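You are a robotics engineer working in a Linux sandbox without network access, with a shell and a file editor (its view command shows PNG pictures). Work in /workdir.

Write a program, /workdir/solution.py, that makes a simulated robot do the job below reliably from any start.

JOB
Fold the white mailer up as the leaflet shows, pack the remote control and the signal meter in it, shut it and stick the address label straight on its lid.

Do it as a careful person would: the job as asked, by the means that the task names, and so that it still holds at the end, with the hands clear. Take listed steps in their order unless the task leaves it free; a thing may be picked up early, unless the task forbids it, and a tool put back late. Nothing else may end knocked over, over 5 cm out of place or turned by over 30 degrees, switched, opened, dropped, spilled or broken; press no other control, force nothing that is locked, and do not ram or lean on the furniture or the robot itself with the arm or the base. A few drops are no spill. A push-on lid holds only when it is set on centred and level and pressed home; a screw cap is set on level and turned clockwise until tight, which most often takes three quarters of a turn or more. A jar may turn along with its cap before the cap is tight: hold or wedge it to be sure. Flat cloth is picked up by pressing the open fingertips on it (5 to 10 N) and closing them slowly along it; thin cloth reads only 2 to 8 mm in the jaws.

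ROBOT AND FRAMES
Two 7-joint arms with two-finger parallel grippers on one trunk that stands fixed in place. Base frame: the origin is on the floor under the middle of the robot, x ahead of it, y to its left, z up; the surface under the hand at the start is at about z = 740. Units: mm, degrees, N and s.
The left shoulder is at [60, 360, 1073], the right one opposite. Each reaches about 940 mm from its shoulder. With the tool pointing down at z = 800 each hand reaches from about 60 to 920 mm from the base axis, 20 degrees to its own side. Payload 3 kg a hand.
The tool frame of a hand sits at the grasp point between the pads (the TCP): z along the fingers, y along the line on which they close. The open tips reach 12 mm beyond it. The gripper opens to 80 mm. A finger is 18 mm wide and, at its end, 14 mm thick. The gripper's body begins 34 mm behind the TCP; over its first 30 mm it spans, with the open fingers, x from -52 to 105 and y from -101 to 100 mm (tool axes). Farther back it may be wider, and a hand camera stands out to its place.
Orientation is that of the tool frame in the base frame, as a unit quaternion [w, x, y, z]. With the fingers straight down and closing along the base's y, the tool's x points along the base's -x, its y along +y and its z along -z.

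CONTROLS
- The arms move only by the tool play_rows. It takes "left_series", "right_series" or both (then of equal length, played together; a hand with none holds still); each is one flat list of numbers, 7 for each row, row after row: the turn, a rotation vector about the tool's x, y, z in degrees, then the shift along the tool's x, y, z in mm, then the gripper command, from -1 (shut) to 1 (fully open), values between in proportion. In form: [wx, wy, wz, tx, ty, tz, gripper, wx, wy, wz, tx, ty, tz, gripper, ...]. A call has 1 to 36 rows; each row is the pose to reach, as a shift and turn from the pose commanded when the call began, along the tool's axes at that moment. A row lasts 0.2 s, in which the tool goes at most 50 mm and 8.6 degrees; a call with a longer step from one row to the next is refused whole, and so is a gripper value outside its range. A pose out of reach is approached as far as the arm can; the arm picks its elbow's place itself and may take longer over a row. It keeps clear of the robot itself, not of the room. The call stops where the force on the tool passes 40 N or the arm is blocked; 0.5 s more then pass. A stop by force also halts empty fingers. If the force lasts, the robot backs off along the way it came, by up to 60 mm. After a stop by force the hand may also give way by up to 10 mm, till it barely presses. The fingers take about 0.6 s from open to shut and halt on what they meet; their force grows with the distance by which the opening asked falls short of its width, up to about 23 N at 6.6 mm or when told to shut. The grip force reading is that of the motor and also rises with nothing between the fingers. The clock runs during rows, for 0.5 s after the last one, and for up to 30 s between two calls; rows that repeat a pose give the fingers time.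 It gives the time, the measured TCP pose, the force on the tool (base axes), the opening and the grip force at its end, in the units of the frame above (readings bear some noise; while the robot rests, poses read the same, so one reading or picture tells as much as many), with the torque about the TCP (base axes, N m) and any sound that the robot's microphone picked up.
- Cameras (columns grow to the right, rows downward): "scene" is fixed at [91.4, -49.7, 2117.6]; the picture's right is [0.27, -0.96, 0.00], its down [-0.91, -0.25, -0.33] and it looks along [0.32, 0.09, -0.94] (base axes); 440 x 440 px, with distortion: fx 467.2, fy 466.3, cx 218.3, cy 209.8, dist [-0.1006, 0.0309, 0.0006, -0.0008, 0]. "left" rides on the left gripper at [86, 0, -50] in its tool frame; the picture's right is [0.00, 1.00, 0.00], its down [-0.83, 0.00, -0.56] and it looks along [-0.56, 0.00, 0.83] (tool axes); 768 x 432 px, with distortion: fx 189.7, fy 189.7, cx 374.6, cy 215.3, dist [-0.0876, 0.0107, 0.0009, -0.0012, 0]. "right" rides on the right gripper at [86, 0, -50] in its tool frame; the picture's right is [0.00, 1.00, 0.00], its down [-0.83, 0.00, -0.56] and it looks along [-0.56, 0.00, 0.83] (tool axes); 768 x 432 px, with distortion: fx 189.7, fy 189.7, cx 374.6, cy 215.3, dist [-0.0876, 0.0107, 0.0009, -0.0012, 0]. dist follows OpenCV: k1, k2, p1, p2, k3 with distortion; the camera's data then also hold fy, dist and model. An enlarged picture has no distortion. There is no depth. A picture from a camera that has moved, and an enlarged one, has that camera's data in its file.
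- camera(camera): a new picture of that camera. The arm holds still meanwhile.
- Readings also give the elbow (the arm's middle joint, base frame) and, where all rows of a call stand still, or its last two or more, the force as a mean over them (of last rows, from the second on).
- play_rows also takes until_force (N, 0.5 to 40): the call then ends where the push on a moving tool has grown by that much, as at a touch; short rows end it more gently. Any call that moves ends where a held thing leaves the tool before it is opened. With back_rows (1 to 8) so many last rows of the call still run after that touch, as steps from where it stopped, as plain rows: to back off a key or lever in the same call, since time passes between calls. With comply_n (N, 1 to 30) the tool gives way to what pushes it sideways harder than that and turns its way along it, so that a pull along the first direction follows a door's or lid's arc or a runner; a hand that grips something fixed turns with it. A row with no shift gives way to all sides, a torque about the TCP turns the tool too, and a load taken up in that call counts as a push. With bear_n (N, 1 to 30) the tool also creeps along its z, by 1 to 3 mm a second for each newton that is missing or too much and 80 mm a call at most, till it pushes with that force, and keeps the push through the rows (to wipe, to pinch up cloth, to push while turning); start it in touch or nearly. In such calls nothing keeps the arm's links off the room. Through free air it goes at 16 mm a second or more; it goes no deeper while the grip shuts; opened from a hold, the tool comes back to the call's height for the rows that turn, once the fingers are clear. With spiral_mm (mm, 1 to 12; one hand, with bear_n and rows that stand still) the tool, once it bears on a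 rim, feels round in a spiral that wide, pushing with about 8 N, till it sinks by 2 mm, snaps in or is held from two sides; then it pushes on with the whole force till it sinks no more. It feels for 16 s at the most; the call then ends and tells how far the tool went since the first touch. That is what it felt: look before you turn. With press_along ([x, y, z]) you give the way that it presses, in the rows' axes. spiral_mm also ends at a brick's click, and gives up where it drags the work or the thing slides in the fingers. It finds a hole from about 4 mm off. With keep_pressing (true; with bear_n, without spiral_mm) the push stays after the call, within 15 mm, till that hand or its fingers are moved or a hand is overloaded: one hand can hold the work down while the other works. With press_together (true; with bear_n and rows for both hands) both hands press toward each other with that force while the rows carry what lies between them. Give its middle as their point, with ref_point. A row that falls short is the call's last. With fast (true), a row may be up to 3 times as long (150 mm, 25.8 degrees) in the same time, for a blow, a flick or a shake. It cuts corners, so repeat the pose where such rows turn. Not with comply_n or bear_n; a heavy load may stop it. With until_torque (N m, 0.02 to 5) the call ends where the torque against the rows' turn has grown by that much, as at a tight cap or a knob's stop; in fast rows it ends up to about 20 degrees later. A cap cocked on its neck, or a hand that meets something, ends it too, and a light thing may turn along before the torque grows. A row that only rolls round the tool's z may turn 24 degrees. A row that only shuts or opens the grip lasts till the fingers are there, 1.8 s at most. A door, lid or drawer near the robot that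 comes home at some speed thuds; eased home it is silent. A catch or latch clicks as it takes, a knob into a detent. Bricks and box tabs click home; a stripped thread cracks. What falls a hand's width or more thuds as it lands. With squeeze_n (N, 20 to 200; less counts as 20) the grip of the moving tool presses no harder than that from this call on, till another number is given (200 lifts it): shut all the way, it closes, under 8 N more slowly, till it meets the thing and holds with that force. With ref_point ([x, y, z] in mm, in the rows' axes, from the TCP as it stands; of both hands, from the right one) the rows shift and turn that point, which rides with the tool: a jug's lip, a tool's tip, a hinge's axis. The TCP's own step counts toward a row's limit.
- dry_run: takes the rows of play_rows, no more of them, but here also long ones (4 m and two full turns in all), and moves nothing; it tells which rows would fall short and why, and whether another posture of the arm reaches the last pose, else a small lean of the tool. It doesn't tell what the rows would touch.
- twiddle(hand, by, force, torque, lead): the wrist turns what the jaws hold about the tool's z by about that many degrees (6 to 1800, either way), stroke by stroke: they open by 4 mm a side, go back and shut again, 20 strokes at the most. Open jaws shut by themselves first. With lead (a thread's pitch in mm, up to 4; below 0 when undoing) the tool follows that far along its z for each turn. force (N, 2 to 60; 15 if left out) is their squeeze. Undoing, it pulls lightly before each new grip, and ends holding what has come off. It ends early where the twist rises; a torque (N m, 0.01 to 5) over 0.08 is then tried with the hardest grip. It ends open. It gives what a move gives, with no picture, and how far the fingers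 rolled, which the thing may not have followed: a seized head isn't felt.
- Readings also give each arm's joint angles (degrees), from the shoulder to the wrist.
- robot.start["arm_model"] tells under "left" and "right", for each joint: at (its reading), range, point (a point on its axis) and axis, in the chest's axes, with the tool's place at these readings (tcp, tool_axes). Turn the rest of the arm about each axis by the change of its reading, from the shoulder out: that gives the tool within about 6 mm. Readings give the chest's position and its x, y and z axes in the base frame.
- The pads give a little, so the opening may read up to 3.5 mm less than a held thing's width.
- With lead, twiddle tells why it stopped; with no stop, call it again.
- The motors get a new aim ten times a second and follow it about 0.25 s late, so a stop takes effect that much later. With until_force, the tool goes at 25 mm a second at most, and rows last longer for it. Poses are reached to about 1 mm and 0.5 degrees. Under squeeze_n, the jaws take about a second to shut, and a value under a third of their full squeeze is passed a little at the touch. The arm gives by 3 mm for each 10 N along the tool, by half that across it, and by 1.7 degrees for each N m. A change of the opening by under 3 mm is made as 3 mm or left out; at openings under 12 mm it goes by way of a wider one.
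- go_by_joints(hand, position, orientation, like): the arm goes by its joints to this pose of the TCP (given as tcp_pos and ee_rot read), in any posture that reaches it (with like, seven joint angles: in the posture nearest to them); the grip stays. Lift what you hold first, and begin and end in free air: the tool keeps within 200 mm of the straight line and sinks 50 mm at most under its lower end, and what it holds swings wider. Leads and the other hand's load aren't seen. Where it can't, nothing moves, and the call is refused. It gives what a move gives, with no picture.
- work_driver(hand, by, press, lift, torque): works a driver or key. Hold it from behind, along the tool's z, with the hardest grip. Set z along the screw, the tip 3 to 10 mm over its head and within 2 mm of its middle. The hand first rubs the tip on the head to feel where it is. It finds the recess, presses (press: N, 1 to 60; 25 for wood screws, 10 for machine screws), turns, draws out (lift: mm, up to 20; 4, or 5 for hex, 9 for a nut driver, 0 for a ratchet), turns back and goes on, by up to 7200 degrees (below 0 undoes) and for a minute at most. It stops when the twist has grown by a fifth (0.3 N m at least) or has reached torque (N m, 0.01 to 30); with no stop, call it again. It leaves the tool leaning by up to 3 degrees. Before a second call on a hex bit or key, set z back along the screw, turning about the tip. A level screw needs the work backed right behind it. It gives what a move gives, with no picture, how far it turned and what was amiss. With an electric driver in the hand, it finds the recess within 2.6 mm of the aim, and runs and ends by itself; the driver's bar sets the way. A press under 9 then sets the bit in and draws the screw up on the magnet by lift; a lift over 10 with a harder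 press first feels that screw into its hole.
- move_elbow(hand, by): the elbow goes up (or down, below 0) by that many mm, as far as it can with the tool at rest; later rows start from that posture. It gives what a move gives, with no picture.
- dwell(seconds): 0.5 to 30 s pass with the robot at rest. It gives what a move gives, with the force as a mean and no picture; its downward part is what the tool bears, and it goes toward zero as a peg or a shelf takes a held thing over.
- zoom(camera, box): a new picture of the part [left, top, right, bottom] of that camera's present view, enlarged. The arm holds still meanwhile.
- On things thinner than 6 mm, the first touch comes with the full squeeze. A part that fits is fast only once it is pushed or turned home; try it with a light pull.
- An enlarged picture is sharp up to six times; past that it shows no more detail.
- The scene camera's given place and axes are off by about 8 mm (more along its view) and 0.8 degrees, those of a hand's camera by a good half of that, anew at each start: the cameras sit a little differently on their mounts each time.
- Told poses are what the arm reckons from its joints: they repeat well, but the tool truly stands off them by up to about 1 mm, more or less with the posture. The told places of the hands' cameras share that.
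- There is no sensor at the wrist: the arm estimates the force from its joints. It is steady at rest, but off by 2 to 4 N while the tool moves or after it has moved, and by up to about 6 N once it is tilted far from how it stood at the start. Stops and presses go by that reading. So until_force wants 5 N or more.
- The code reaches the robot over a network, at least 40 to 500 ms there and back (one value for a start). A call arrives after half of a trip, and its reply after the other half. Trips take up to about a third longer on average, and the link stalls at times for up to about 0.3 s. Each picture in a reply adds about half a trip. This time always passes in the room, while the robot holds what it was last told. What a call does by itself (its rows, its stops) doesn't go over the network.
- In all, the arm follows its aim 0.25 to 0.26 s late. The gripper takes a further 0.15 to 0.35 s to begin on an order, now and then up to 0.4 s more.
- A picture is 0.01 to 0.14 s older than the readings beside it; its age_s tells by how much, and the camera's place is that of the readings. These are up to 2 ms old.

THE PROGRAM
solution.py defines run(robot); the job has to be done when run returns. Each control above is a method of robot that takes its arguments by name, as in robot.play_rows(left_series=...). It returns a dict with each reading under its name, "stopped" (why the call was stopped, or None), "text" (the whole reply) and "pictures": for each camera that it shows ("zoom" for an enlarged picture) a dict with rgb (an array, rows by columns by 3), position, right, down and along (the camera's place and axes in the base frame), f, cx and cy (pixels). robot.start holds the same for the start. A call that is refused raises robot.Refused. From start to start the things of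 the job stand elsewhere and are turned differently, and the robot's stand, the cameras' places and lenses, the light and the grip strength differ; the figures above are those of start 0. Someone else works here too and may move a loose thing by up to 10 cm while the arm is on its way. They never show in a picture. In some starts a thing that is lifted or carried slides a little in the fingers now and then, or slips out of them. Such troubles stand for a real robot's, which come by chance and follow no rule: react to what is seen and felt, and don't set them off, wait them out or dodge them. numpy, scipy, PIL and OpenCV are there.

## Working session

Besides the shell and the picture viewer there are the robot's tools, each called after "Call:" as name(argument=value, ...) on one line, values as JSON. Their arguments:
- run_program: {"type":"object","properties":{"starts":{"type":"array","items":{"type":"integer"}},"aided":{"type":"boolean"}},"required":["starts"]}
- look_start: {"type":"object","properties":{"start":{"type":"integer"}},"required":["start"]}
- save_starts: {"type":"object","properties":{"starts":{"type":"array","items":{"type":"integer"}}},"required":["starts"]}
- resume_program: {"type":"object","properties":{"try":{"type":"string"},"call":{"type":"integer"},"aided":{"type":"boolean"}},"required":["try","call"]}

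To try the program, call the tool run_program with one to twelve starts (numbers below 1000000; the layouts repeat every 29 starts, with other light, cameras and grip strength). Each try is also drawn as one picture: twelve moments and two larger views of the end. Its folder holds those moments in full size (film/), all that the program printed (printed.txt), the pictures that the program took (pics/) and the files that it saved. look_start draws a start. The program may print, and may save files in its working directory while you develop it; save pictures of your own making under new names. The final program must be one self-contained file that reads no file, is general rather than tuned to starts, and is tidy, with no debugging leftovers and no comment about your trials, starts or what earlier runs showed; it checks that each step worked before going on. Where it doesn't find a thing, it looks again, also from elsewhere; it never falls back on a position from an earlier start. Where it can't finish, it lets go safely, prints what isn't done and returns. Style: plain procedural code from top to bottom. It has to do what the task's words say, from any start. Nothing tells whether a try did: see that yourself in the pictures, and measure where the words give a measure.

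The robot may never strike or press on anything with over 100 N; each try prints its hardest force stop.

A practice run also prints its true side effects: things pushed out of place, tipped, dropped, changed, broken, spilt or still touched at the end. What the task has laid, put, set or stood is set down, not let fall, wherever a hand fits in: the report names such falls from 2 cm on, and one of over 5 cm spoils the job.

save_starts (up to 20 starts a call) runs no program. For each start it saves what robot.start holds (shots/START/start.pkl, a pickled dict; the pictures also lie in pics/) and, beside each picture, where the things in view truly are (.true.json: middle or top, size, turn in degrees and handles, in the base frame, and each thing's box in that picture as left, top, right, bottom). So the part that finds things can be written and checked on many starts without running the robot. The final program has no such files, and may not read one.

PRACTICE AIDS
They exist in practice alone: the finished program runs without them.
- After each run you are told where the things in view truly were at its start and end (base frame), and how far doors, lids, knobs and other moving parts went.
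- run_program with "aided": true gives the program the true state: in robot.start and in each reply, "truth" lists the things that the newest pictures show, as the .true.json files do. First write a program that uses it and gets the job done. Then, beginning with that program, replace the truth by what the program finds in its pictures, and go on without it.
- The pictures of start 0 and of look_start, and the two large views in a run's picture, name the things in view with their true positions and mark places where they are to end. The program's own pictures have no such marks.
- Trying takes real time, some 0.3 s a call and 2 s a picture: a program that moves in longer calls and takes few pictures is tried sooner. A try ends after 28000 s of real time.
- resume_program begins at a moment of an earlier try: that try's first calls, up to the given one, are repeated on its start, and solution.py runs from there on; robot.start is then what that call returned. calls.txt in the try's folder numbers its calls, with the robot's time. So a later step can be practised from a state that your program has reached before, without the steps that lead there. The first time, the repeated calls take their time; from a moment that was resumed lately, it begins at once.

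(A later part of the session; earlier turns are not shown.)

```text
truly, at the end (base frame, mm): signal meter middle [471.0, 11.0, 767.0], turned -1.0 degrees; address label middle [492.0, 6.0, 800.0], turned 0.0 degrees; white mailer lid middle [469.0, 7.0, 798.0], turned to 91.5 degrees (shut 90.0, open 0.0); white mailer back wall middle [470.0, 57.0, 771.0], turned to 91.1 degrees (shut 90.0, open 0.0); white mailer right wall top middle [562.0, 6.0, 800.0], turned to 92.4 degrees (shut 90.0, open 0.0); white mailer front wall middle [469.0, -46.0, 771.0], turned to 89.3 degrees (shut 90.0, open 0.0); white mailer tuck flap middle [469.0, -43.0, 770.0], turned to 88.0 degrees (shut 90.0, open 0.0); white mailer right lid wing middle [554.0, 7.0, 777.0], turned to 89.7 degrees (shut 90.0, open 0.0); white mailer right inner wall middle [558.0, 6.0, 772.0], turned to 86.9 degrees (shut 90.0, open 0.0); white mailer left wall top middle [377.0, 7.0, 800.0], turned to 93.5 degrees (shut 90.0, open 0.0); white mailer right outer wall middle [565.0, 6.0, 771.0], turned to 89.5 degrees (shut 90.0, open 0.0); white mailer left front ear middle [377.0, -23.0, 770.0], turned to 89.4 degrees (shut 90.0, open 0.0); white mailer left lid wing middle [385.0, 8.0, 777.0], turned to 89.0 degrees (shut 90.0, open 0.0); white mailer left inner wall middle [381.0, 7.0, 771.0], turned to 85.8 degrees (shut 90.0, open 0.0); white mailer left outer wall middle [373.0, 7.0, 771.0], turned to 89.5 degrees (shut 90.0, open 0.0); label feeder middle [733.0, -337.0, 777.0], turned -89.0 degrees
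truly, parts that move: white mailer right back ear turns from 90 (shut) to 0 (open) degrees: 0 at the start, -44.7 to 147.7 on the way, 89.5 at the end; white mailer right lid wing turns from 90 (shut) to 0 (open) degrees: 0 at the start, 0 to 151.6 on the way, 89.7 at the end; white mailer right outer wall turns from 90 (shut) to 0 (open) degrees: -0 at the start, -0 to 90.4 on the way, 89.5 at the end; white mailer right wall top turns from 90 (shut) to 0 (open) degrees: -0 at the start, -0.4 to 92.7 on the way, 92.4 at the end; white mailer left inner wall turns from 90 (shut) to 0 (open) degrees: -0 at the start, -0 to 110 on the way, 85.8 at the end; white mailer back wall turns from 90 (shut) to 0 (open) degrees: -0 at the start, -0 to 150.9 on the way, 91.1 at the end; white mailer right inner wall turns from 90 (shut) to 0 (open) degrees: 0 at the start, 0 to 112.6 on the way, 86.9 at the end; white mailer lid turns from 90 (shut) to 0 (open) degrees: -0 at the start, -140 to 91.5 on the way, 91.5 at the end
Trouble: the meter was not between the fingers
The mailer is folded, packed, shut and labelled.

start 338: the program ran to its end; ended at 1346 s after 622 calls; force stops 0; side effects: none; picture: runs/151_start338/film.png
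truly, at the start (base frame, mm): white mailer middle [450.0, -75.0, 741.0], turned -77.0 degrees; remote control middle [504.0, 194.0, 748.0], turned 137.0 degrees; white mailer inside top [454.0, -74.0, 743.0], turned -77.0 degrees; signal meter middle [346.0, 265.0, 748.0], turned 107.0 degrees; address label middle [542.0, -364.0, 815.0], turned -119.0 degrees; white mailer right inner wall middle [492.0, -260.0, 741.0], turned to -0.0 degrees (shut 90.0, open 0.0); white mailer right wall top middle [485.0, -229.0, 741.0], turned to -0.0 degrees (shut 90.0, open 0.0); white mailer right outer wall middle [478.0, -197.0, 741.0], turned to -0.0 degrees (shut 90.0, open 0.0); label feeder middle [578.0, -384.0, 777.0], turned -119.0 degrees; white mailer right front ear middle [398.0, -204.0, 741.0], turned to -0.0 degrees (shut 90.0, open 0.0); white mailer right back ear middle [553.0, -169.0, 741.0], turned to 0.0 degrees (shut 90.0, open 0.0); white mailer left inner wall middle [409.0, 111.0, 741.0], turned to -0.0 degrees (shut 90.0, open 0.0); white mailer left back ear middle [503.0, 55.0, 741.0], turned to 0.0 degrees (shut 90.0, open 0.0); white mailer left wall top middle [416.0, 80.0, 741.0], turned to -0.0 degrees (shut 90.0, open 0.0); white mailer left lid wing middle [584.0, 64.0, 741.0], turned to 0.0 degrees (shut 90.0, open 0.0); white mailer right lid wing middle [630.0, -143.0, 741.0], turned to 0.0 degrees (shut 90.0, open 0.0)
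truly, at the end (base frame, mm): signal meter middle [450.0, 12.0, 767.0], turned 179.0 degrees; address label middle [469.0, 5.0, 800.0], turned -1.0 degrees; white mailer lid middle [447.0, 7.0, 798.0], turned to 91.5 degrees (shut 90.0, open 0.0); white mailer back wall middle [448.0, 58.0, 771.0], turned to 91.1 degrees (shut 90.0, open 0.0); white mailer front wall middle [447.0, -45.0, 771.0], turned to 89.3 degrees (shut 90.0, open 0.0); white mailer right wall top middle [540.0, 6.0, 800.0], turned to 91.0 degrees (shut 90.0, open 0.0); white mailer tuck flap middle [447.0, -42.0, 770.0], turned to 88.1 degrees (shut 90.0, open 0.0); white mailer right lid wing middle [532.0, 7.0, 777.0], turned to 90.0 degrees (shut 90.0, open 0.0); white mailer right inner wall middle [536.0, 6.0, 772.0], turned to 88.3 degrees (shut 90.0, open 0.0); white mailer left wall top middle [354.0, 8.0, 800.0], turned to 93.6 degrees (shut 90.0, open 0.0); white mailer right outer wall middle [543.0, 6.0, 771.0], turned to 89.5 degrees (shut 90.0, open 0.0); white mailer left front ear middle [354.0, -21.0, 770.0], turned to 89.4 degrees (shut 90.0, open 0.0); white mailer left lid wing middle [363.0, 9.0, 777.0], turned to 90.4 degrees (shut 90.0, open 0.0); white mailer left inner wall middle [358.0, 8.0, 771.0], turned to 85.7 degrees (shut 90.0, open 0.0); white mailer left outer wall middle [351.0, 8.0, 771.0], turned to 89.5 degrees (shut 90.0, open 0.0); label feeder middle [578.0, -384.0, 777.0], turned -119.0 degrees
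truly, parts that move: white mailer right inner wall turns from 90 (shut) to 0 (open) degrees: -0 at the start, -0 to 116 on the way, 88.3 at the end; white mailer right wall top turns from 90 (shut) to 0 (open) degrees: -0 at the start, -0.4 to 91.4 on the way, 91 at the end; white mailer right outer wall turns from 90 (shut) to 0 (open) degrees: -0 at the start, -0.4 to 90.4 on the way, 89.5 at the end; white mailer right front ear turns from 90 (shut) to 0 (open) degrees: -0 at the start, -32.7 to 144.7 on the way, 89.4 at the end; white mailer right back ear turns from 90 (shut) to 0 (open) degrees: 0 at the start, -36.9 to 148.1 on the way, 89.5 at the end; white mailer left inner wall turns from 90 (shut) to 0 (open) degrees: -0 at the start, -0 to 109.4 on the way, 85.7 at the end; white mailer left back ear turns from 90 (shut) to 0 (open) degrees: 0 at the start, -36.9 to 147.8 on the way, 89.5 at the end; white mailer left wall top turns from 90 (shut) to 0 (open) degrees: -0 at the start, -0.4 to 98.3 on the way, 93.6 at the end
Trouble: the remote slipped out of the fingers
Trouble: the meter slipped out of the fingers
The mailer is folded, packed, shut and labelled.

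start 341: the program ran to its end; ended at 1249 s after 626 calls; force stops 1, the hardest at 40 N; side effects: none; picture: runs/151_start341/film.png
truly, at the start (base frame, mm): white mailer middle [451.0, -65.0, 741.0], turned -82.0 degrees; remote control middle [557.0, 352.0, 748.0], turned -95.0 degrees; white mailer inside top [455.0, -64.0, 743.0], turned -82.0 degrees; signal meter middle [555.0, 186.0, 748.0], turned -89.0 degrees; address label middle [482.0, -362.0, 815.0], turned -114.0 degrees; label feeder middle [520.0, -379.0, 777.0], turned -114.0 degrees; white mailer left lid wing middle [596.0, 62.0, 741.0], turned to 0.0 degrees (shut 90.0, open 0.0); white mailer right lid wing middle [625.0, -148.0, 741.0], turned to 0.0 degrees (shut 90.0, open 0.0); white mailer left back ear middle [515.0, 60.0, 741.0], turned to 0.0 degrees (shut 90.0, open 0.0); white mailer right back ear middle [546.0, -168.0, 741.0], turned to 0.0 degrees (shut 90.0, open 0.0); white mailer left inner wall middle [426.0, 124.0, 741.0], turned to -0.0 degrees (shut 90.0, open 0.0); white mailer right inner wall middle [477.0, -253.0, 741.0], turned to 0.0 degrees (shut 90.0, open 0.0); white mailer left wall top middle [430.0, 92.0, 741.0], turned to -0.0 degrees (shut 90.0, open 0.0); leaflet middle [816.0, -56.0, 873.0], turned -94.0 degrees; white mailer right wall top middle [472.0, -221.0, 741.0], turned to 0.0 degrees (shut 90.0, open 0.0); white mailer right outer wall middle [468.0, -189.0, 741.0], turned to -0.0 degrees (shut 90.0, open 0.0)
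truly, at the end (base frame, mm): signal meter middle [446.0, 15.0, 767.0], turned -1.0 degrees; address label middle [470.0, 10.0, 800.0], turned 0.0 degrees; white mailer lid middle [447.0, 11.0, 798.0], turned to 91.5 degrees (shut 90.0, open 0.0); white mailer back wall middle [447.0, 61.0, 771.0], turned to 91.1 degrees (shut 90.0, open 0.0); white mailer right wall top middle [540.0, 10.0, 800.0], turned to 90.6 degrees (shut 90.0, open 0.0); white mailer front wall middle [447.0, -41.0, 771.0], turned to 89.3 degrees (shut 90.0, open 0.0); white mailer tuck flap middle [447.0, -38.0, 770.0], turned to 88.1 degrees (shut 90.0, open 0.0); white mailer right lid wing middle [532.0, 11.0, 777.0], turned to 89.7 degrees (shut 90.0, open 0.0); white mailer right inner wall middle [536.0, 10.0, 772.0], turned to 88.7 degrees (shut 90.0, open 0.0); white mailer left wall top middle [354.0, 11.0, 800.0], turned to 93.7 degrees (shut 90.0, open 0.0); white mailer right outer wall middle [543.0, 10.0, 771.0], turned to 89.5 degrees (shut 90.0, open 0.0); white mailer left lid wing middle [362.0, 12.0, 777.0], turned to 89.5 degrees (shut 90.0, open 0.0); white mailer left front ear middle [354.0, -18.0, 770.0], turned to 89.4 degrees (shut 90.0, open 0.0); white mailer left inner wall middle [358.0, 11.0, 771.0], turned to 85.6 degrees (shut 90.0, open 0.0); white mailer left outer wall middle [351.0, 11.0, 771.0], turned to 89.5 degrees (shut 90.0, open 0.0); label feeder middle [520.0, -379.0, 777.0], turned -114.0 degrees
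truly, parts that move: white mailer left lid wing turns from 90 (shut) to 0 (open) degrees: 0 at the start, 0 to 151.2 on the way, 89.5 at the end; white mailer right lid wing turns from 90 (shut) to 0 (open) degrees: 0 at the start, 0 to 152.4 on the way, 89.7 at the end; white mailer left back ear turns from 90 (shut) to 0 (open) degrees: 0 at the start, -41.4 to 147.6 on the way, 89.5 at the end; white mailer right back ear turns from 90 (shut) to 0 (open) degrees: 0 at the start, -41.4 to 148.2 on the way, 89.5 at the end; white mailer left inner wall turns from 90 (shut) to 0 (open) degrees: -0 at the start, -0 to 110.8 on the way, 85.6 at the end; white mailer right inner wall turns from 90 (shut) to 0 (open) degrees: 0 at the start, 0 to 115.6 on the way, 88.7 at the end; white mailer left wall top turns from 90 (shut) to 0 (open) degrees: -0 at the start, -0.4 to 98.2 on the way, 93.7 at the end; white mailer right wall top turns from 90 (shut) to 0 (open) degrees: 0 at the start, -0.4 to 90.8 on the way, 90.6 at the end
Trouble: a move was stopped: stopped in row 6 (right hand): the force on the tool passed its limit at 40 N (the readings are from after the stop); the commanded pose is now the measured one
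Trouble: the right hand fell short of its aim
Trouble: the meter slipped out of the fingers
The mailer is folded, packed, shut and labelled.

start 344: the program ran to its end; ended at 1093 s after 562 calls; force stops 0; side effects: none; picture: runs/151_start344/film.png
truly, at the start (base frame, mm): white mailer middle [383.0, 166.0, 741.0], turned -126.0 degrees; remote control middle [384.0, 361.0, 748.0], turned -180.0 degrees; white mailer inside top [386.0, 164.0, 743.0], turned -126.0 degrees; signal meter middle [460.0, 480.0, 748.0], turned -10.0 degrees; address label middle [614.0, -254.0, 815.0], turned -119.0 degrees; white mailer tuck flap middle [575.0, 28.0, 741.0], turned to -0.0 degrees (shut 90.0, open 0.0); white mailer lid middle [513.0, 73.0, 741.0], turned to -0.0 degrees (shut 90.0, open 0.0); white mailer right lid wing middle [451.0, -13.0, 741.0], turned to 0.0 degrees (shut 90.0, open 0.0); white mailer back wall middle [449.0, 119.0, 741.0], turned to -0.0 degrees (shut 90.0, open 0.0); white mailer right back ear middle [380.0, 27.0, 741.0], turned to 0.0 degrees (shut 90.0, open 0.0); white mailer left lid wing middle [575.0, 158.0, 741.0], turned to 0.0 degrees (shut 90.0, open 0.0); leaflet middle [797.0, 72.0, 873.0], turned -86.0 degrees; white mailer left back ear middle [515.0, 213.0, 741.0], turned to 0.0 degrees (shut 90.0, open 0.0); white mailer right outer wall middle [310.0, 65.0, 741.0], turned to -0.0 degrees (shut 90.0, open 0.0); white mailer right wall top middle [290.0, 38.0, 741.0], turned to -0.0 degrees (shut 90.0, open 0.0); white mailer right inner wall middle [272.0, 12.0, 741.0], turned to -0.0 degrees (shut 90.0, open 0.0)
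truly, at the end (base frame, mm): white mailer middle [447.0, 21.0, 741.0], turned 0.0 degrees; signal meter middle [446.0, 28.0, 767.0], turned -1.0 degrees; address label middle [469.0, 21.0, 800.0], turned 0.0 degrees; white mailer lid middle [447.0, 22.0, 798.0], turned to 91.5 degrees (shut 90.0, open 0.0); white mailer back wall middle [447.0, 72.0, 771.0], turned to 91.1 degrees (shut 90.0, open 0.0); white mailer right wall top middle [540.0, 21.0, 800.0], turned to 91.6 degrees (shut 90.0, open 0.0); white mailer front wall middle [447.0, -31.0, 771.0], turned to 89.3 degrees (shut 90.0, open 0.0); white mailer tuck flap middle [447.0, -28.0, 770.0], turned to 88.1 degrees (shut 90.0, open 0.0); white mailer right back ear middle [540.0, 49.0, 769.0], turned to 89.5 degrees (shut 90.0, open 0.0); white mailer right lid wing middle [531.0, 22.0, 777.0], turned to 90.0 degrees (shut 90.0, open 0.0); white mailer right inner wall middle [536.0, 21.0, 772.0], turned to 87.7 degrees (shut 90.0, open 0.0); white mailer left wall top middle [354.0, 22.0, 800.0], turned to 93.8 degrees (shut 90.0, open 0.0); white mailer right outer wall middle [543.0, 21.0, 771.0], turned to 89.5 degrees (shut 90.0, open 0.0); white mailer left front ear middle [354.0, -8.0, 770.0], turned to 89.4 degrees (shut 90.0, open 0.0); white mailer left lid wing middle [362.0, 23.0, 777.0], turned to 89.0 degrees (shut 90.0, open 0.0); white mailer left inner wall middle [358.0, 22.0, 771.0], turned to 85.5 degrees (shut 90.0, open 0.0)
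truly, parts that move: white mailer tuck flap turns from 90 (shut) to 0 (open) degrees: -0 at the start, -0 to 116.3 on the way, 88.1 at the end; white mailer lid turns from 90 (shut) to 0 (open) degrees: -0 at the start, -140 to 91.5 on the way, 91.5 at the end; white mailer right lid wing turns from 90 (shut) to 0 (open) degrees: 0 at the start, 0 to 152.5 on the way, 90 at the end; white mailer back wall turns from 90 (shut) to 0 (open) degrees: -0 at the start, -0 to 149.6 on the way, 91.1 at the end; white mailer right back ear turns from 90 (shut) to 0 (open) degrees: 0 at the start, -39.6 to 148.3 on the way, 89.5 at the end; white mailer left lid wing turns from 90 (shut) to 0 (open) degrees: 0 at the start, 0 to 150.2 on the way, 89 at the end; white mailer left back ear turns from 90 (shut) to 0 (open) degrees: 0 at the start, -39.6 to 148.1 on the way, 89.5 at the end; white mailer right outer wall turns from 90 (shut) to 0 (open) degrees: -0 at the start, -0.4 to 90.4 on the way, 89.5 at the end
The mailer is folded, packed, shut and labelled.

start 347: the program ran to its end; ended at 1097 s after 522 calls; force stops 0; side effects: none; picture: runs/151_start347/film.png
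truly, at the start (base frame, mm): white mailer middle [527.0, 98.0, 741.0], turned 108.0 degrees; remote control middle [541.0, 389.0, 748.0], turned -55.0 degrees; white mailer inside top [524.0, 97.0, 743.0], turned 108.0 degrees; signal meter middle [719.0, 379.0, 748.0], turned 51.0 degrees; address label middle [716.0, -306.0, 815.0], turned -106.0 degrees; white mailer left inner wall middle [587.0, -83.0, 741.0], turned to -0.0 degrees (shut 90.0, open 0.0); white mailer right inner wall middle [468.0, 279.0, 741.0], turned to 0.0 degrees (shut 90.0, open 0.0); white mailer left wall top middle [577.0, -53.0, 741.0], turned to -0.0 degrees (shut 90.0, open 0.0); white mailer right wall top middle [478.0, 248.0, 741.0], turned to -0.0 degrees (shut 90.0, open 0.0); white mailer left outer wall middle [567.0, -21.0, 741.0], turned to -0.0 degrees (shut 90.0, open 0.0); white mailer left front ear middle [639.0, 13.0, 741.0], turned to -0.0 degrees (shut 90.0, open 0.0); white mailer right outer wall middle [488.0, 217.0, 741.0], turned to -0.0 degrees (shut 90.0, open 0.0); white mailer left back ear middle [488.0, -36.0, 741.0], turned to 0.0 degrees (shut 90.0, open 0.0); white mailer right front ear middle [567.0, 232.0, 741.0], turned to -0.0 degrees (shut 90.0, open 0.0); white mailer right back ear middle [416.0, 182.0, 741.0], turned to 0.0 degrees (shut 90.0, open 0.0); label feeder middle [756.0, -317.0, 777.0], turned -106.0 degrees
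truly, at the end (base frame, mm): signal meter middle [472.0, 15.0, 767.0], turned -178.0 degrees; address label middle [493.0, 14.0, 800.0], turned 0.0 degrees; white mailer lid middle [471.0, 14.0, 798.0], turned to 91.5 degrees (shut 90.0, open 0.0); white mailer back wall middle [471.0, 65.0, 771.0], turned to 91.1 degrees (shut 90.0, open 0.0); white mailer right wall top middle [564.0, 13.0, 800.0], turned to 92.9 degrees (shut 90.0, open 0.0); white mailer front wall middle [471.0, -38.0, 771.0], turned to 89.3 degrees (shut 90.0, open 0.0); white mailer tuck flap middle [471.0, -35.0, 770.0], turned to 88.1 degrees (shut 90.0, open 0.0); white mailer right lid wing middle [555.0, 15.0, 777.0], turned to 89.9 degrees (shut 90.0, open 0.0); white mailer right inner wall middle [560.0, 13.0, 771.0], turned to 86.4 degrees (shut 90.0, open 0.0); white mailer left wall top middle [378.0, 14.0, 800.0], turned to 93.9 degrees (shut 90.0, open 0.0); white mailer right outer wall middle [567.0, 13.0, 771.0], turned to 89.5 degrees (shut 90.0, open 0.0); white mailer left front ear middle [378.0, -15.0, 770.0], turned to 89.4 degrees (shut 90.0, open 0.0); white mailer left lid wing middle [386.0, 15.0, 777.0], turned to 89.7 degrees (shut 90.0, open 0.0); white mailer left inner wall middle [382.0, 14.0, 771.0], turned to 85.3 degrees (shut 90.0, open 0.0); white mailer left outer wall middle [375.0, 14.0, 771.0], turned to 89.6 degrees (shut 90.0, open 0.0); label feeder middle [756.0, -317.0, 777.0], turned -106.0 degrees
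truly, parts that move: white mailer left inner wall turns from 90 (shut) to 0 (open) degrees: -0 at the start, -0 to 110.4 on the way, 85.3 at the end; white mailer right inner wall turns from 90 (shut) to 0 (open) degrees: 0 at the start, -0.6 to 111.9 on the way, 86.4 at the end; white mailer left wall top turns from 90 (shut) to 0 (open) degrees: -0 at the start, -0.4 to 98.2 on the way, 93.9 at the end; white mailer right wall top turns from 90 (shut) to 0 (open) degrees: -0 at the start, -0.4 to 93.1 on the way, 92.9 at the end; white mailer left outer wall turns from 90 (shut) to 0 (open) degrees: -0 at the start, -0.4 to 90.4 on the way, 89.6 at the end; white mailer left front ear turns from 90 (shut) to 0 (open) degrees: -0 at the start, -30.8 to 144.3 on the way, 89.4 at the end; white mailer right outer wall turns from 90 (shut) to 0 (open) degrees: -0 at the start, -0.8 to 90.5 on the way, 89.5 at the end; white mailer left back ear turns from 90 (shut) to 0 (open) degrees: 0 at the start, -40 to 148.1 on the way, 89.5 at the end
The mailer is folded, packed, shut and labelled.
```

```bash
cd /workdir && cat dev/endchk.py | head -40; python dev/endchk.py 151; cmp solution.py /tmp/final_150.py && echo same; ls runs/151_start332 runs/151_start332/film; grep -h -i -E "fell|fall|drop|slip" runs/151_start*/printed.txt
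```

```text
import sys,glob,cv2,numpy as np,json
run=sys.argv[1]; rows=[]
for d in sorted(glob.glob(f'/workdir/runs/{run}_start*')):
    fs=sorted(glob.glob(d+'/pics/*zoom.png'),key=lambda f:int(f.split('/')[-1].split('_')[0]))
    best=[]
    for i,f in enumerate(fs):
        im=cv2.imread(f); h=cv2.cvtColor(im,cv2.COLOR_BGR2HSV)
        y=((h[...,0]>18)&(h[...,0]<38)&(h[...,1]>150)&(h[...,2]>60)).astype(np.uint8)
        y=cv2.morphologyEx(y,cv2.MORPH_OPEN,np.ones((3,3)))
        if y.mean()<0.002: continue
        ring=cv2.dilate(y,np.ones((121,121)))-cv2.dilate(y,np.ones((41,41)))
        w=((h[...,1]<70)&(h[...,2]>60))[ring>0].mean()
        if w>0.5 and i>len(fs)/2: best.append(i)
    k=best[0] if best else len(fs)-12
    pick=[fs[k],fs[k+1],fs[-1],sorted(glob.glob(d+'/film/*'))[-1]]
    row=[]
    for f in pick:
        im=cv2.imread(f); H,W=im.shape[:2]; s=min(H,W); im=im[(H-s)//2:(H+s)//2,(W-s)//2:(W+s)//2]
        im=cv2.resize(im,(230,230),interpolation=cv2.INTER_AREA)
        cv2.putText(im,d.split('start')[-1]+' '+f.split('/')[-1][:8],(3,14),0,0.45,(0,255,255),1); row.append(im)
    rows.append(np.hstack(row))
if len(rows)%2: rows.append(rows[0]*0)
cv2.imwrite(f'/tmp/end_{run}.png',np.vstack([np.hstack(rows[i:i+2]) for i in range(0,len(rows),2)]))
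same
runs/151_start332:
calls.txt
film
film.png
pics
printed.txt
solution.py

runs/151_start332/film:
00_0s.png
01_42s.png
02_94s.png
03_141s.png
04_202s.png
05_323s.png
06_445s.png
07_691s.png
08_806s.png
09_948s.png
10_1166s.png
11_1360s.png
Trouble: the remote slipped out of the fingers
Trouble: the meter slipped out of the fingers
Trouble: the right hand fell short of its aim
Trouble: the meter slipped out of the fingers
```

View /tmp/end_151.png

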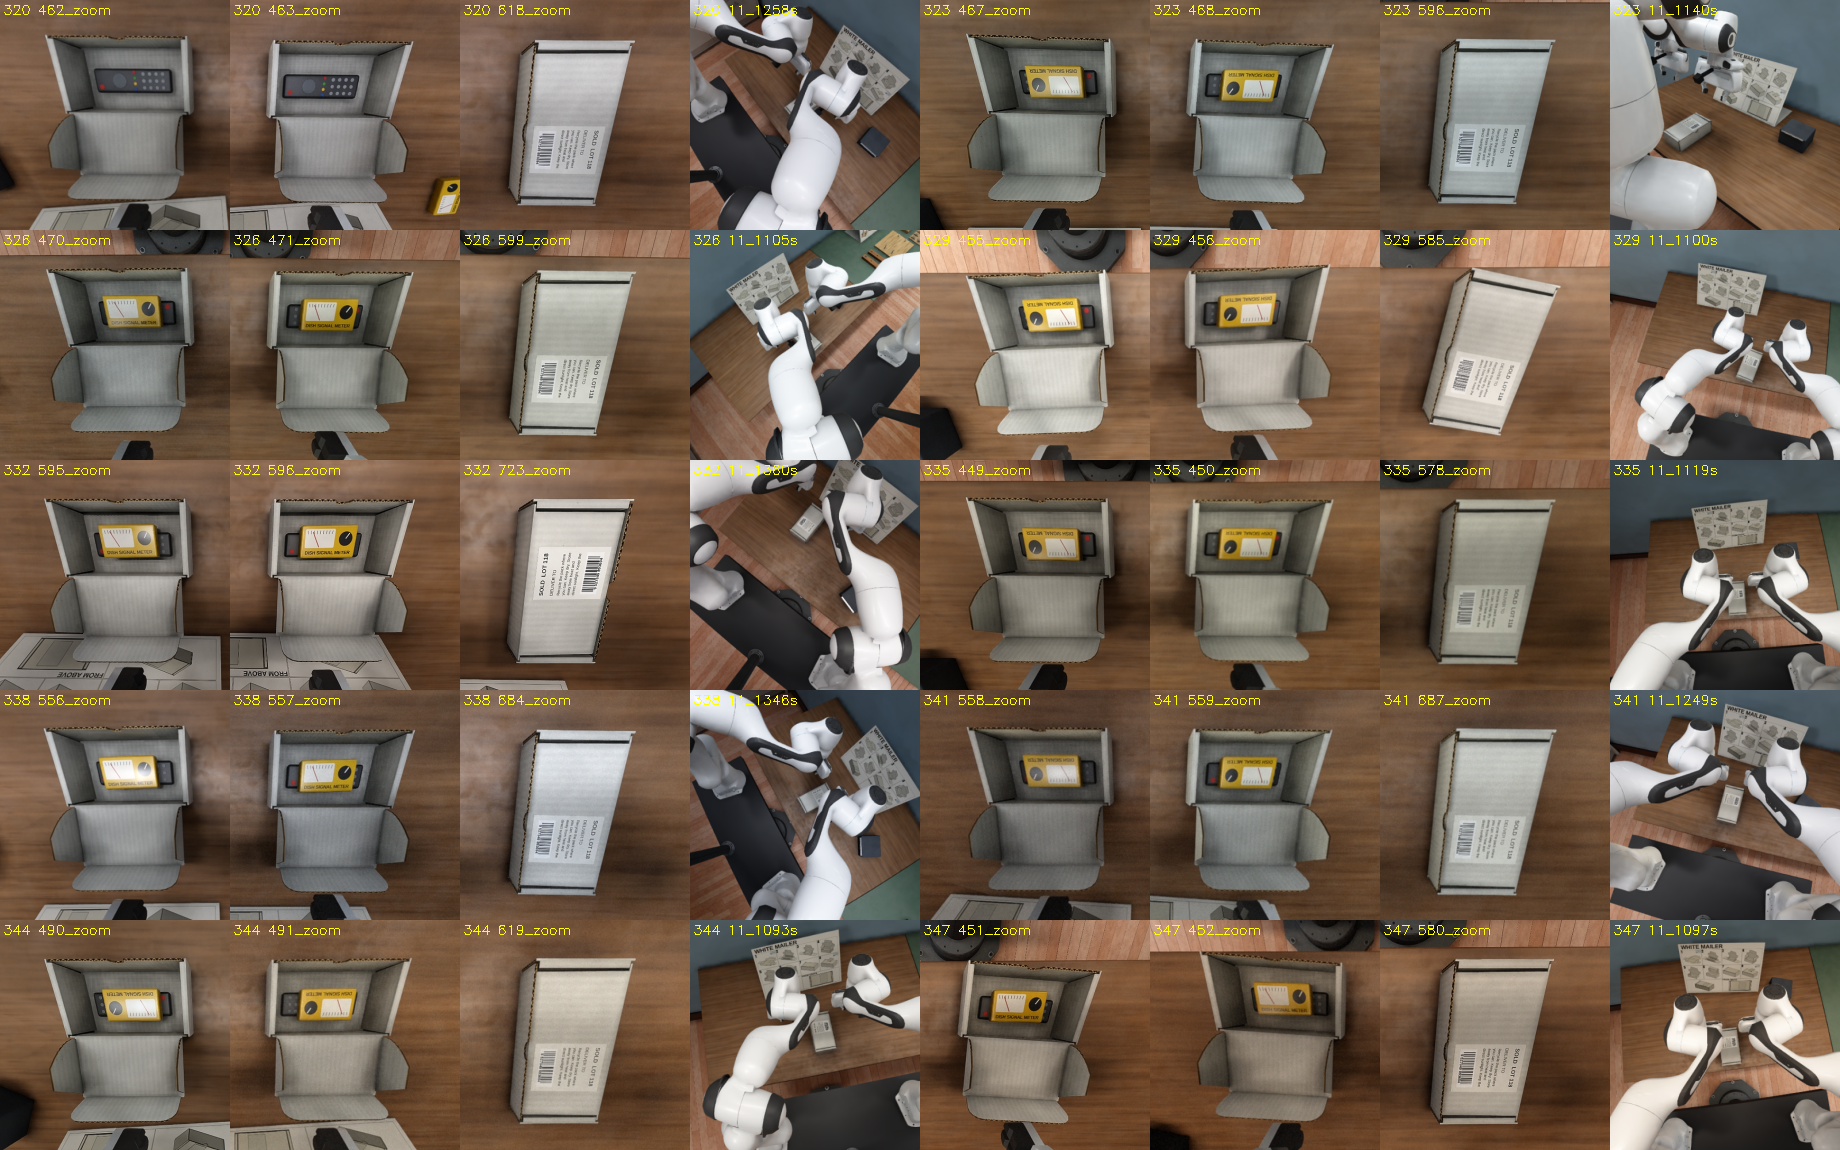

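View /workdir/runs/151_start332/film.png

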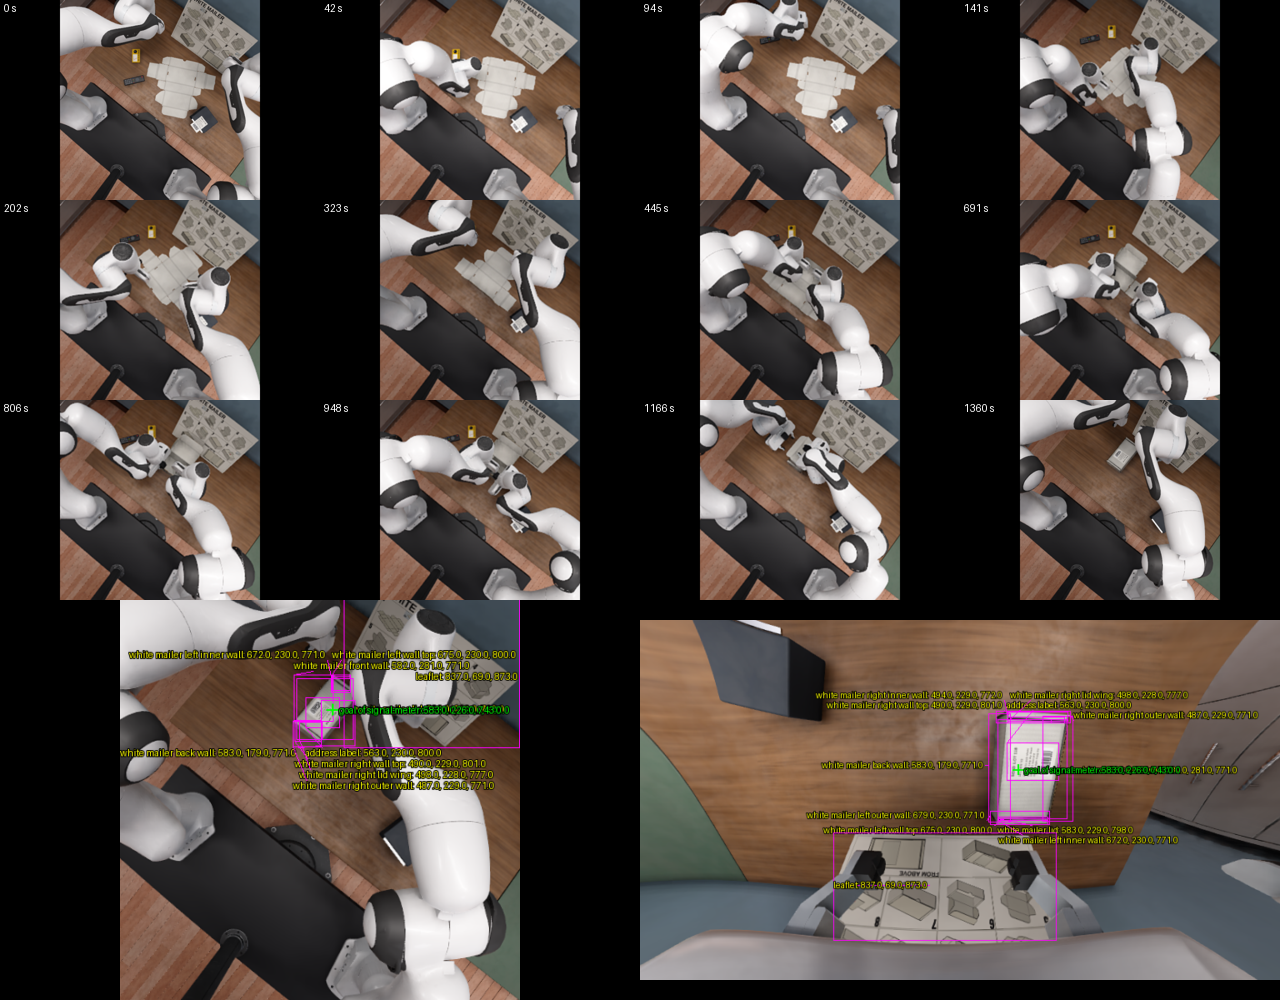

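```bash
cd /workdir && python - <<'E'
import glob,cv2,numpy as np
fs=sorted(glob.glob('runs/151_start320/pics/*zoom.png'),key=lambda f:int(f.split('/')[-1].split('_')[0]))
fs=[f for f in fs if 463<int(f.split('/')[-1].split('_')[0])<520][:12]
ims=[]
for f in fs:
    im=cv2.resize(cv2.imread(f),(260,220)); cv2.putText(im,f.split('/')[-1],(3,14),0,0.45,(0,255,255),1); ims.append(im)
while len(ims)%4: ims.append(ims[0]*0)
cv2.imwrite('/tmp/s320.png',np.vstack([np.hstack(ims[i:i+4]) for i in range(0,len(ims),4)]))
E
grep -n -i -E "(#|\"\"\").*(trial|start [0-9]|run [0-9]|earlier run|tuned|seed|todo|hack)" solution.py; grep -n -E "^import|^from|^class " solution.py; grep -n "print(" solution.py; sed -n 1,25p solution.py; tail -75 solution.py
```

```text
6:import cv2
7:import numpy as np
8:from scipy.spatial.transform import Rotation
28:class Trouble(Exception):
598:def footprint(name):
669:        own, body = small_patches(own), [footprint(name)]
935:        top = np.maximum(top, np.where(covered([footprint(name)], place(name), margin), height, -1))
1071:    gaps = [cv2.distanceTransform(np.uint8(~covered([footprint(name)], place(name))), cv2.DIST_L2, 5) * CELL
1178:        in_the_way = [name for name in loose_items() if np.any(taken & covered([footprint(name)], place(name)))]
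1558:    top, outline = heights(things), rim(footprint(name), 10)[0][:, :2]
1917:    print("Trouble:", trouble)
1922:            print("Trouble:", more)
2002:            print("Not done:", ", ".join(name for name, _ in parts))
2005:    print("The mailer is folded, packed, shut and labelled.")
"""Fold the white mailer, pack the remote control and the signal meter, shut it and stick the label on.

Lengths are in mm and angles in degrees. The mailer's own frame has its origin on the table under the middle
of the floor panel: u runs to the right, v toward the lid and z up. Azimuths count from u toward v.
"""
import cv2
import numpy as np
from scipy.spatial.transform import Rotation

HANDS = ("left", "right")
SIDE = {"left": -1, "right": 1}
OTHER = {"left": "right", "right": "left"}
TABLE = 740.0
DOWN = np.diag([-1.0, 1.0, -1.0])
TIP = (0, 0, 12)
CAMERA = (86, 0, -50)
SHOULDER = {"left": np.array([60, 360, 1073.0]), "right": np.array([60, -360, 1073.0])}
ELBOW_OUT = (-105, 28, 100, 15, 0, -30, 0)  # changes to the joint angles of an arm's natural posture
ELBOW_HALF_OUT = (-52, 14, 50, 8, 0, -15, 0)
ELBOW_IN = (55, 28, -42, 0, -15, -30, 25)
SQUARE = (0, 0, -90)  # a frame in which u is the robot's right and v is straight ahead
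ITEMS = ("remote", "meter")

arm = {}    # the robot, its last reply, and the pose and opening asked of each hand
world = {}  # what has been measured: places, hinge angles, camera mounts, colours
    """
    for attempt in range(6):
        if stage:
            make_ready(stage, [place("box")] if attempt in (2, 4) else [])
        try:
            step()
        except (Trouble, arm["robot"].Refused) as trouble:
            recover(trouble)
        look(aims)
        if done():
            return
    raise Trouble(what + " failed")


def fasten(*hinges):
    """Note hinges that are now held square."""
    world["fast"] = world["fast"] + hinges
    world.update(dict.fromkeys(hinges, 90.0))


def fold_box():
    wings = dict.fromkeys(("left wing", "right wing"), 90)
    achieve("raising the front wall", raise_front_wall, lambda: world["front"] > 72, "front", front=88)
    achieve("creasing the tuck flap", crease_tuck, lambda: world["tuck"] > 45, "flaps", tuck=66)
    achieve("creasing the wings", crease_wings, lambda: min(map(world.get, wings)) > 70, "flaps", **wings)
    achieve("raising the back wall", raise_back_wall, lambda: world["back"] > 77, "ears", back=83, lid=-77, front=85)
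    for hand in ("right", "left"):
        ears = dict.fromkeys((hand + " back ear", hand + " front ear"), 87)
        achieve("folding the ears in", lambda: fold_ears(hand), lambda: min(map(world.get, ears)) > 65, "ears", **ears)
    for hand in ("right", "left"):
        clicks = arm["clicks"]
        achieve("rolling a side wall", lambda: roll_side(hand),
                lambda: arm["clicks"] > clicks and world[hand + " outer"] > 82, hand,
                **dict.fromkeys(SIDE_PANELS[hand], 90))
        fasten("back", hand + " front ear", hand + " back ear", *SIDE_PANELS[hand])


def fill_box():
    for name in ITEMS:
        achieve("packing the " + name, lambda: pack(name), lambda: lies_inside(name))
        world["packed"].append(name)


def shut_box():
    """The box is first turned with its front to the hand that is to bring the label."""
    front = world["front hand"] = choose_label_grip(HANDS, False)[0]
    make_ready("lid")
    achieve("swinging the lid up", lambda: swing_lid(front, OTHER[front]), lambda: world["lid"] > -10, lid=10)
    achieve("shutting the lid", lambda: tuck_in(front, OTHER[front]), lambda: world["lid"] > 84, lid=90, tuck=90)
    fasten("lid", "tuck", "left wing", "right wing")


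def label_box():
    hand = world["front hand"]
    achieve("laying the label on the lid", lambda: lay_label(hand), label_is_on)
    achieve("sticking the label on", lambda: press_label(hand), lambda: world["pressed"] and label_is_on())


def run(robot):
    arm.update(robot=robot, reply=robot.start, clicks=0, holding=None, busy="right")
    arm.update({hand: (*measured(hand), 80) for hand in HANDS})
    world.update({(hand, k): 0.0 for hand in HANDS for k in range(6)}, **dict.fromkeys(PANELS, 0.0))
    world.update(packed=[], fast=("floor",), pressed=False)
    set_place("box", (0, 0, 0))
    parts = [("finding the things", survey), ("folding the mailer", fold_box), ("packing it", fill_box),
             ("shutting it", shut_box), ("labelling it", label_box)]
    while parts:
        try:
            parts[0][1]()
        except (Trouble, robot.Refused) as trouble:
            recover(trouble)
            print("Not done:", ", ".join(name for name, _ in parts))
            return
        parts.pop(0)
    print("The mailer is folded, packed, shut and labelled.")
```

View /tmp/s320.png

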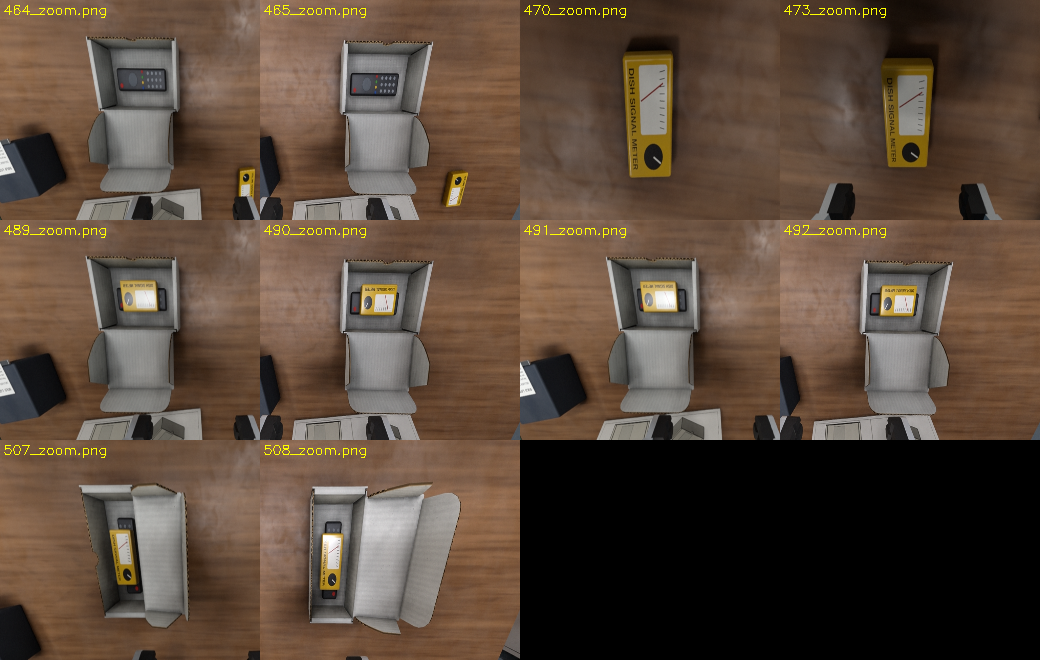

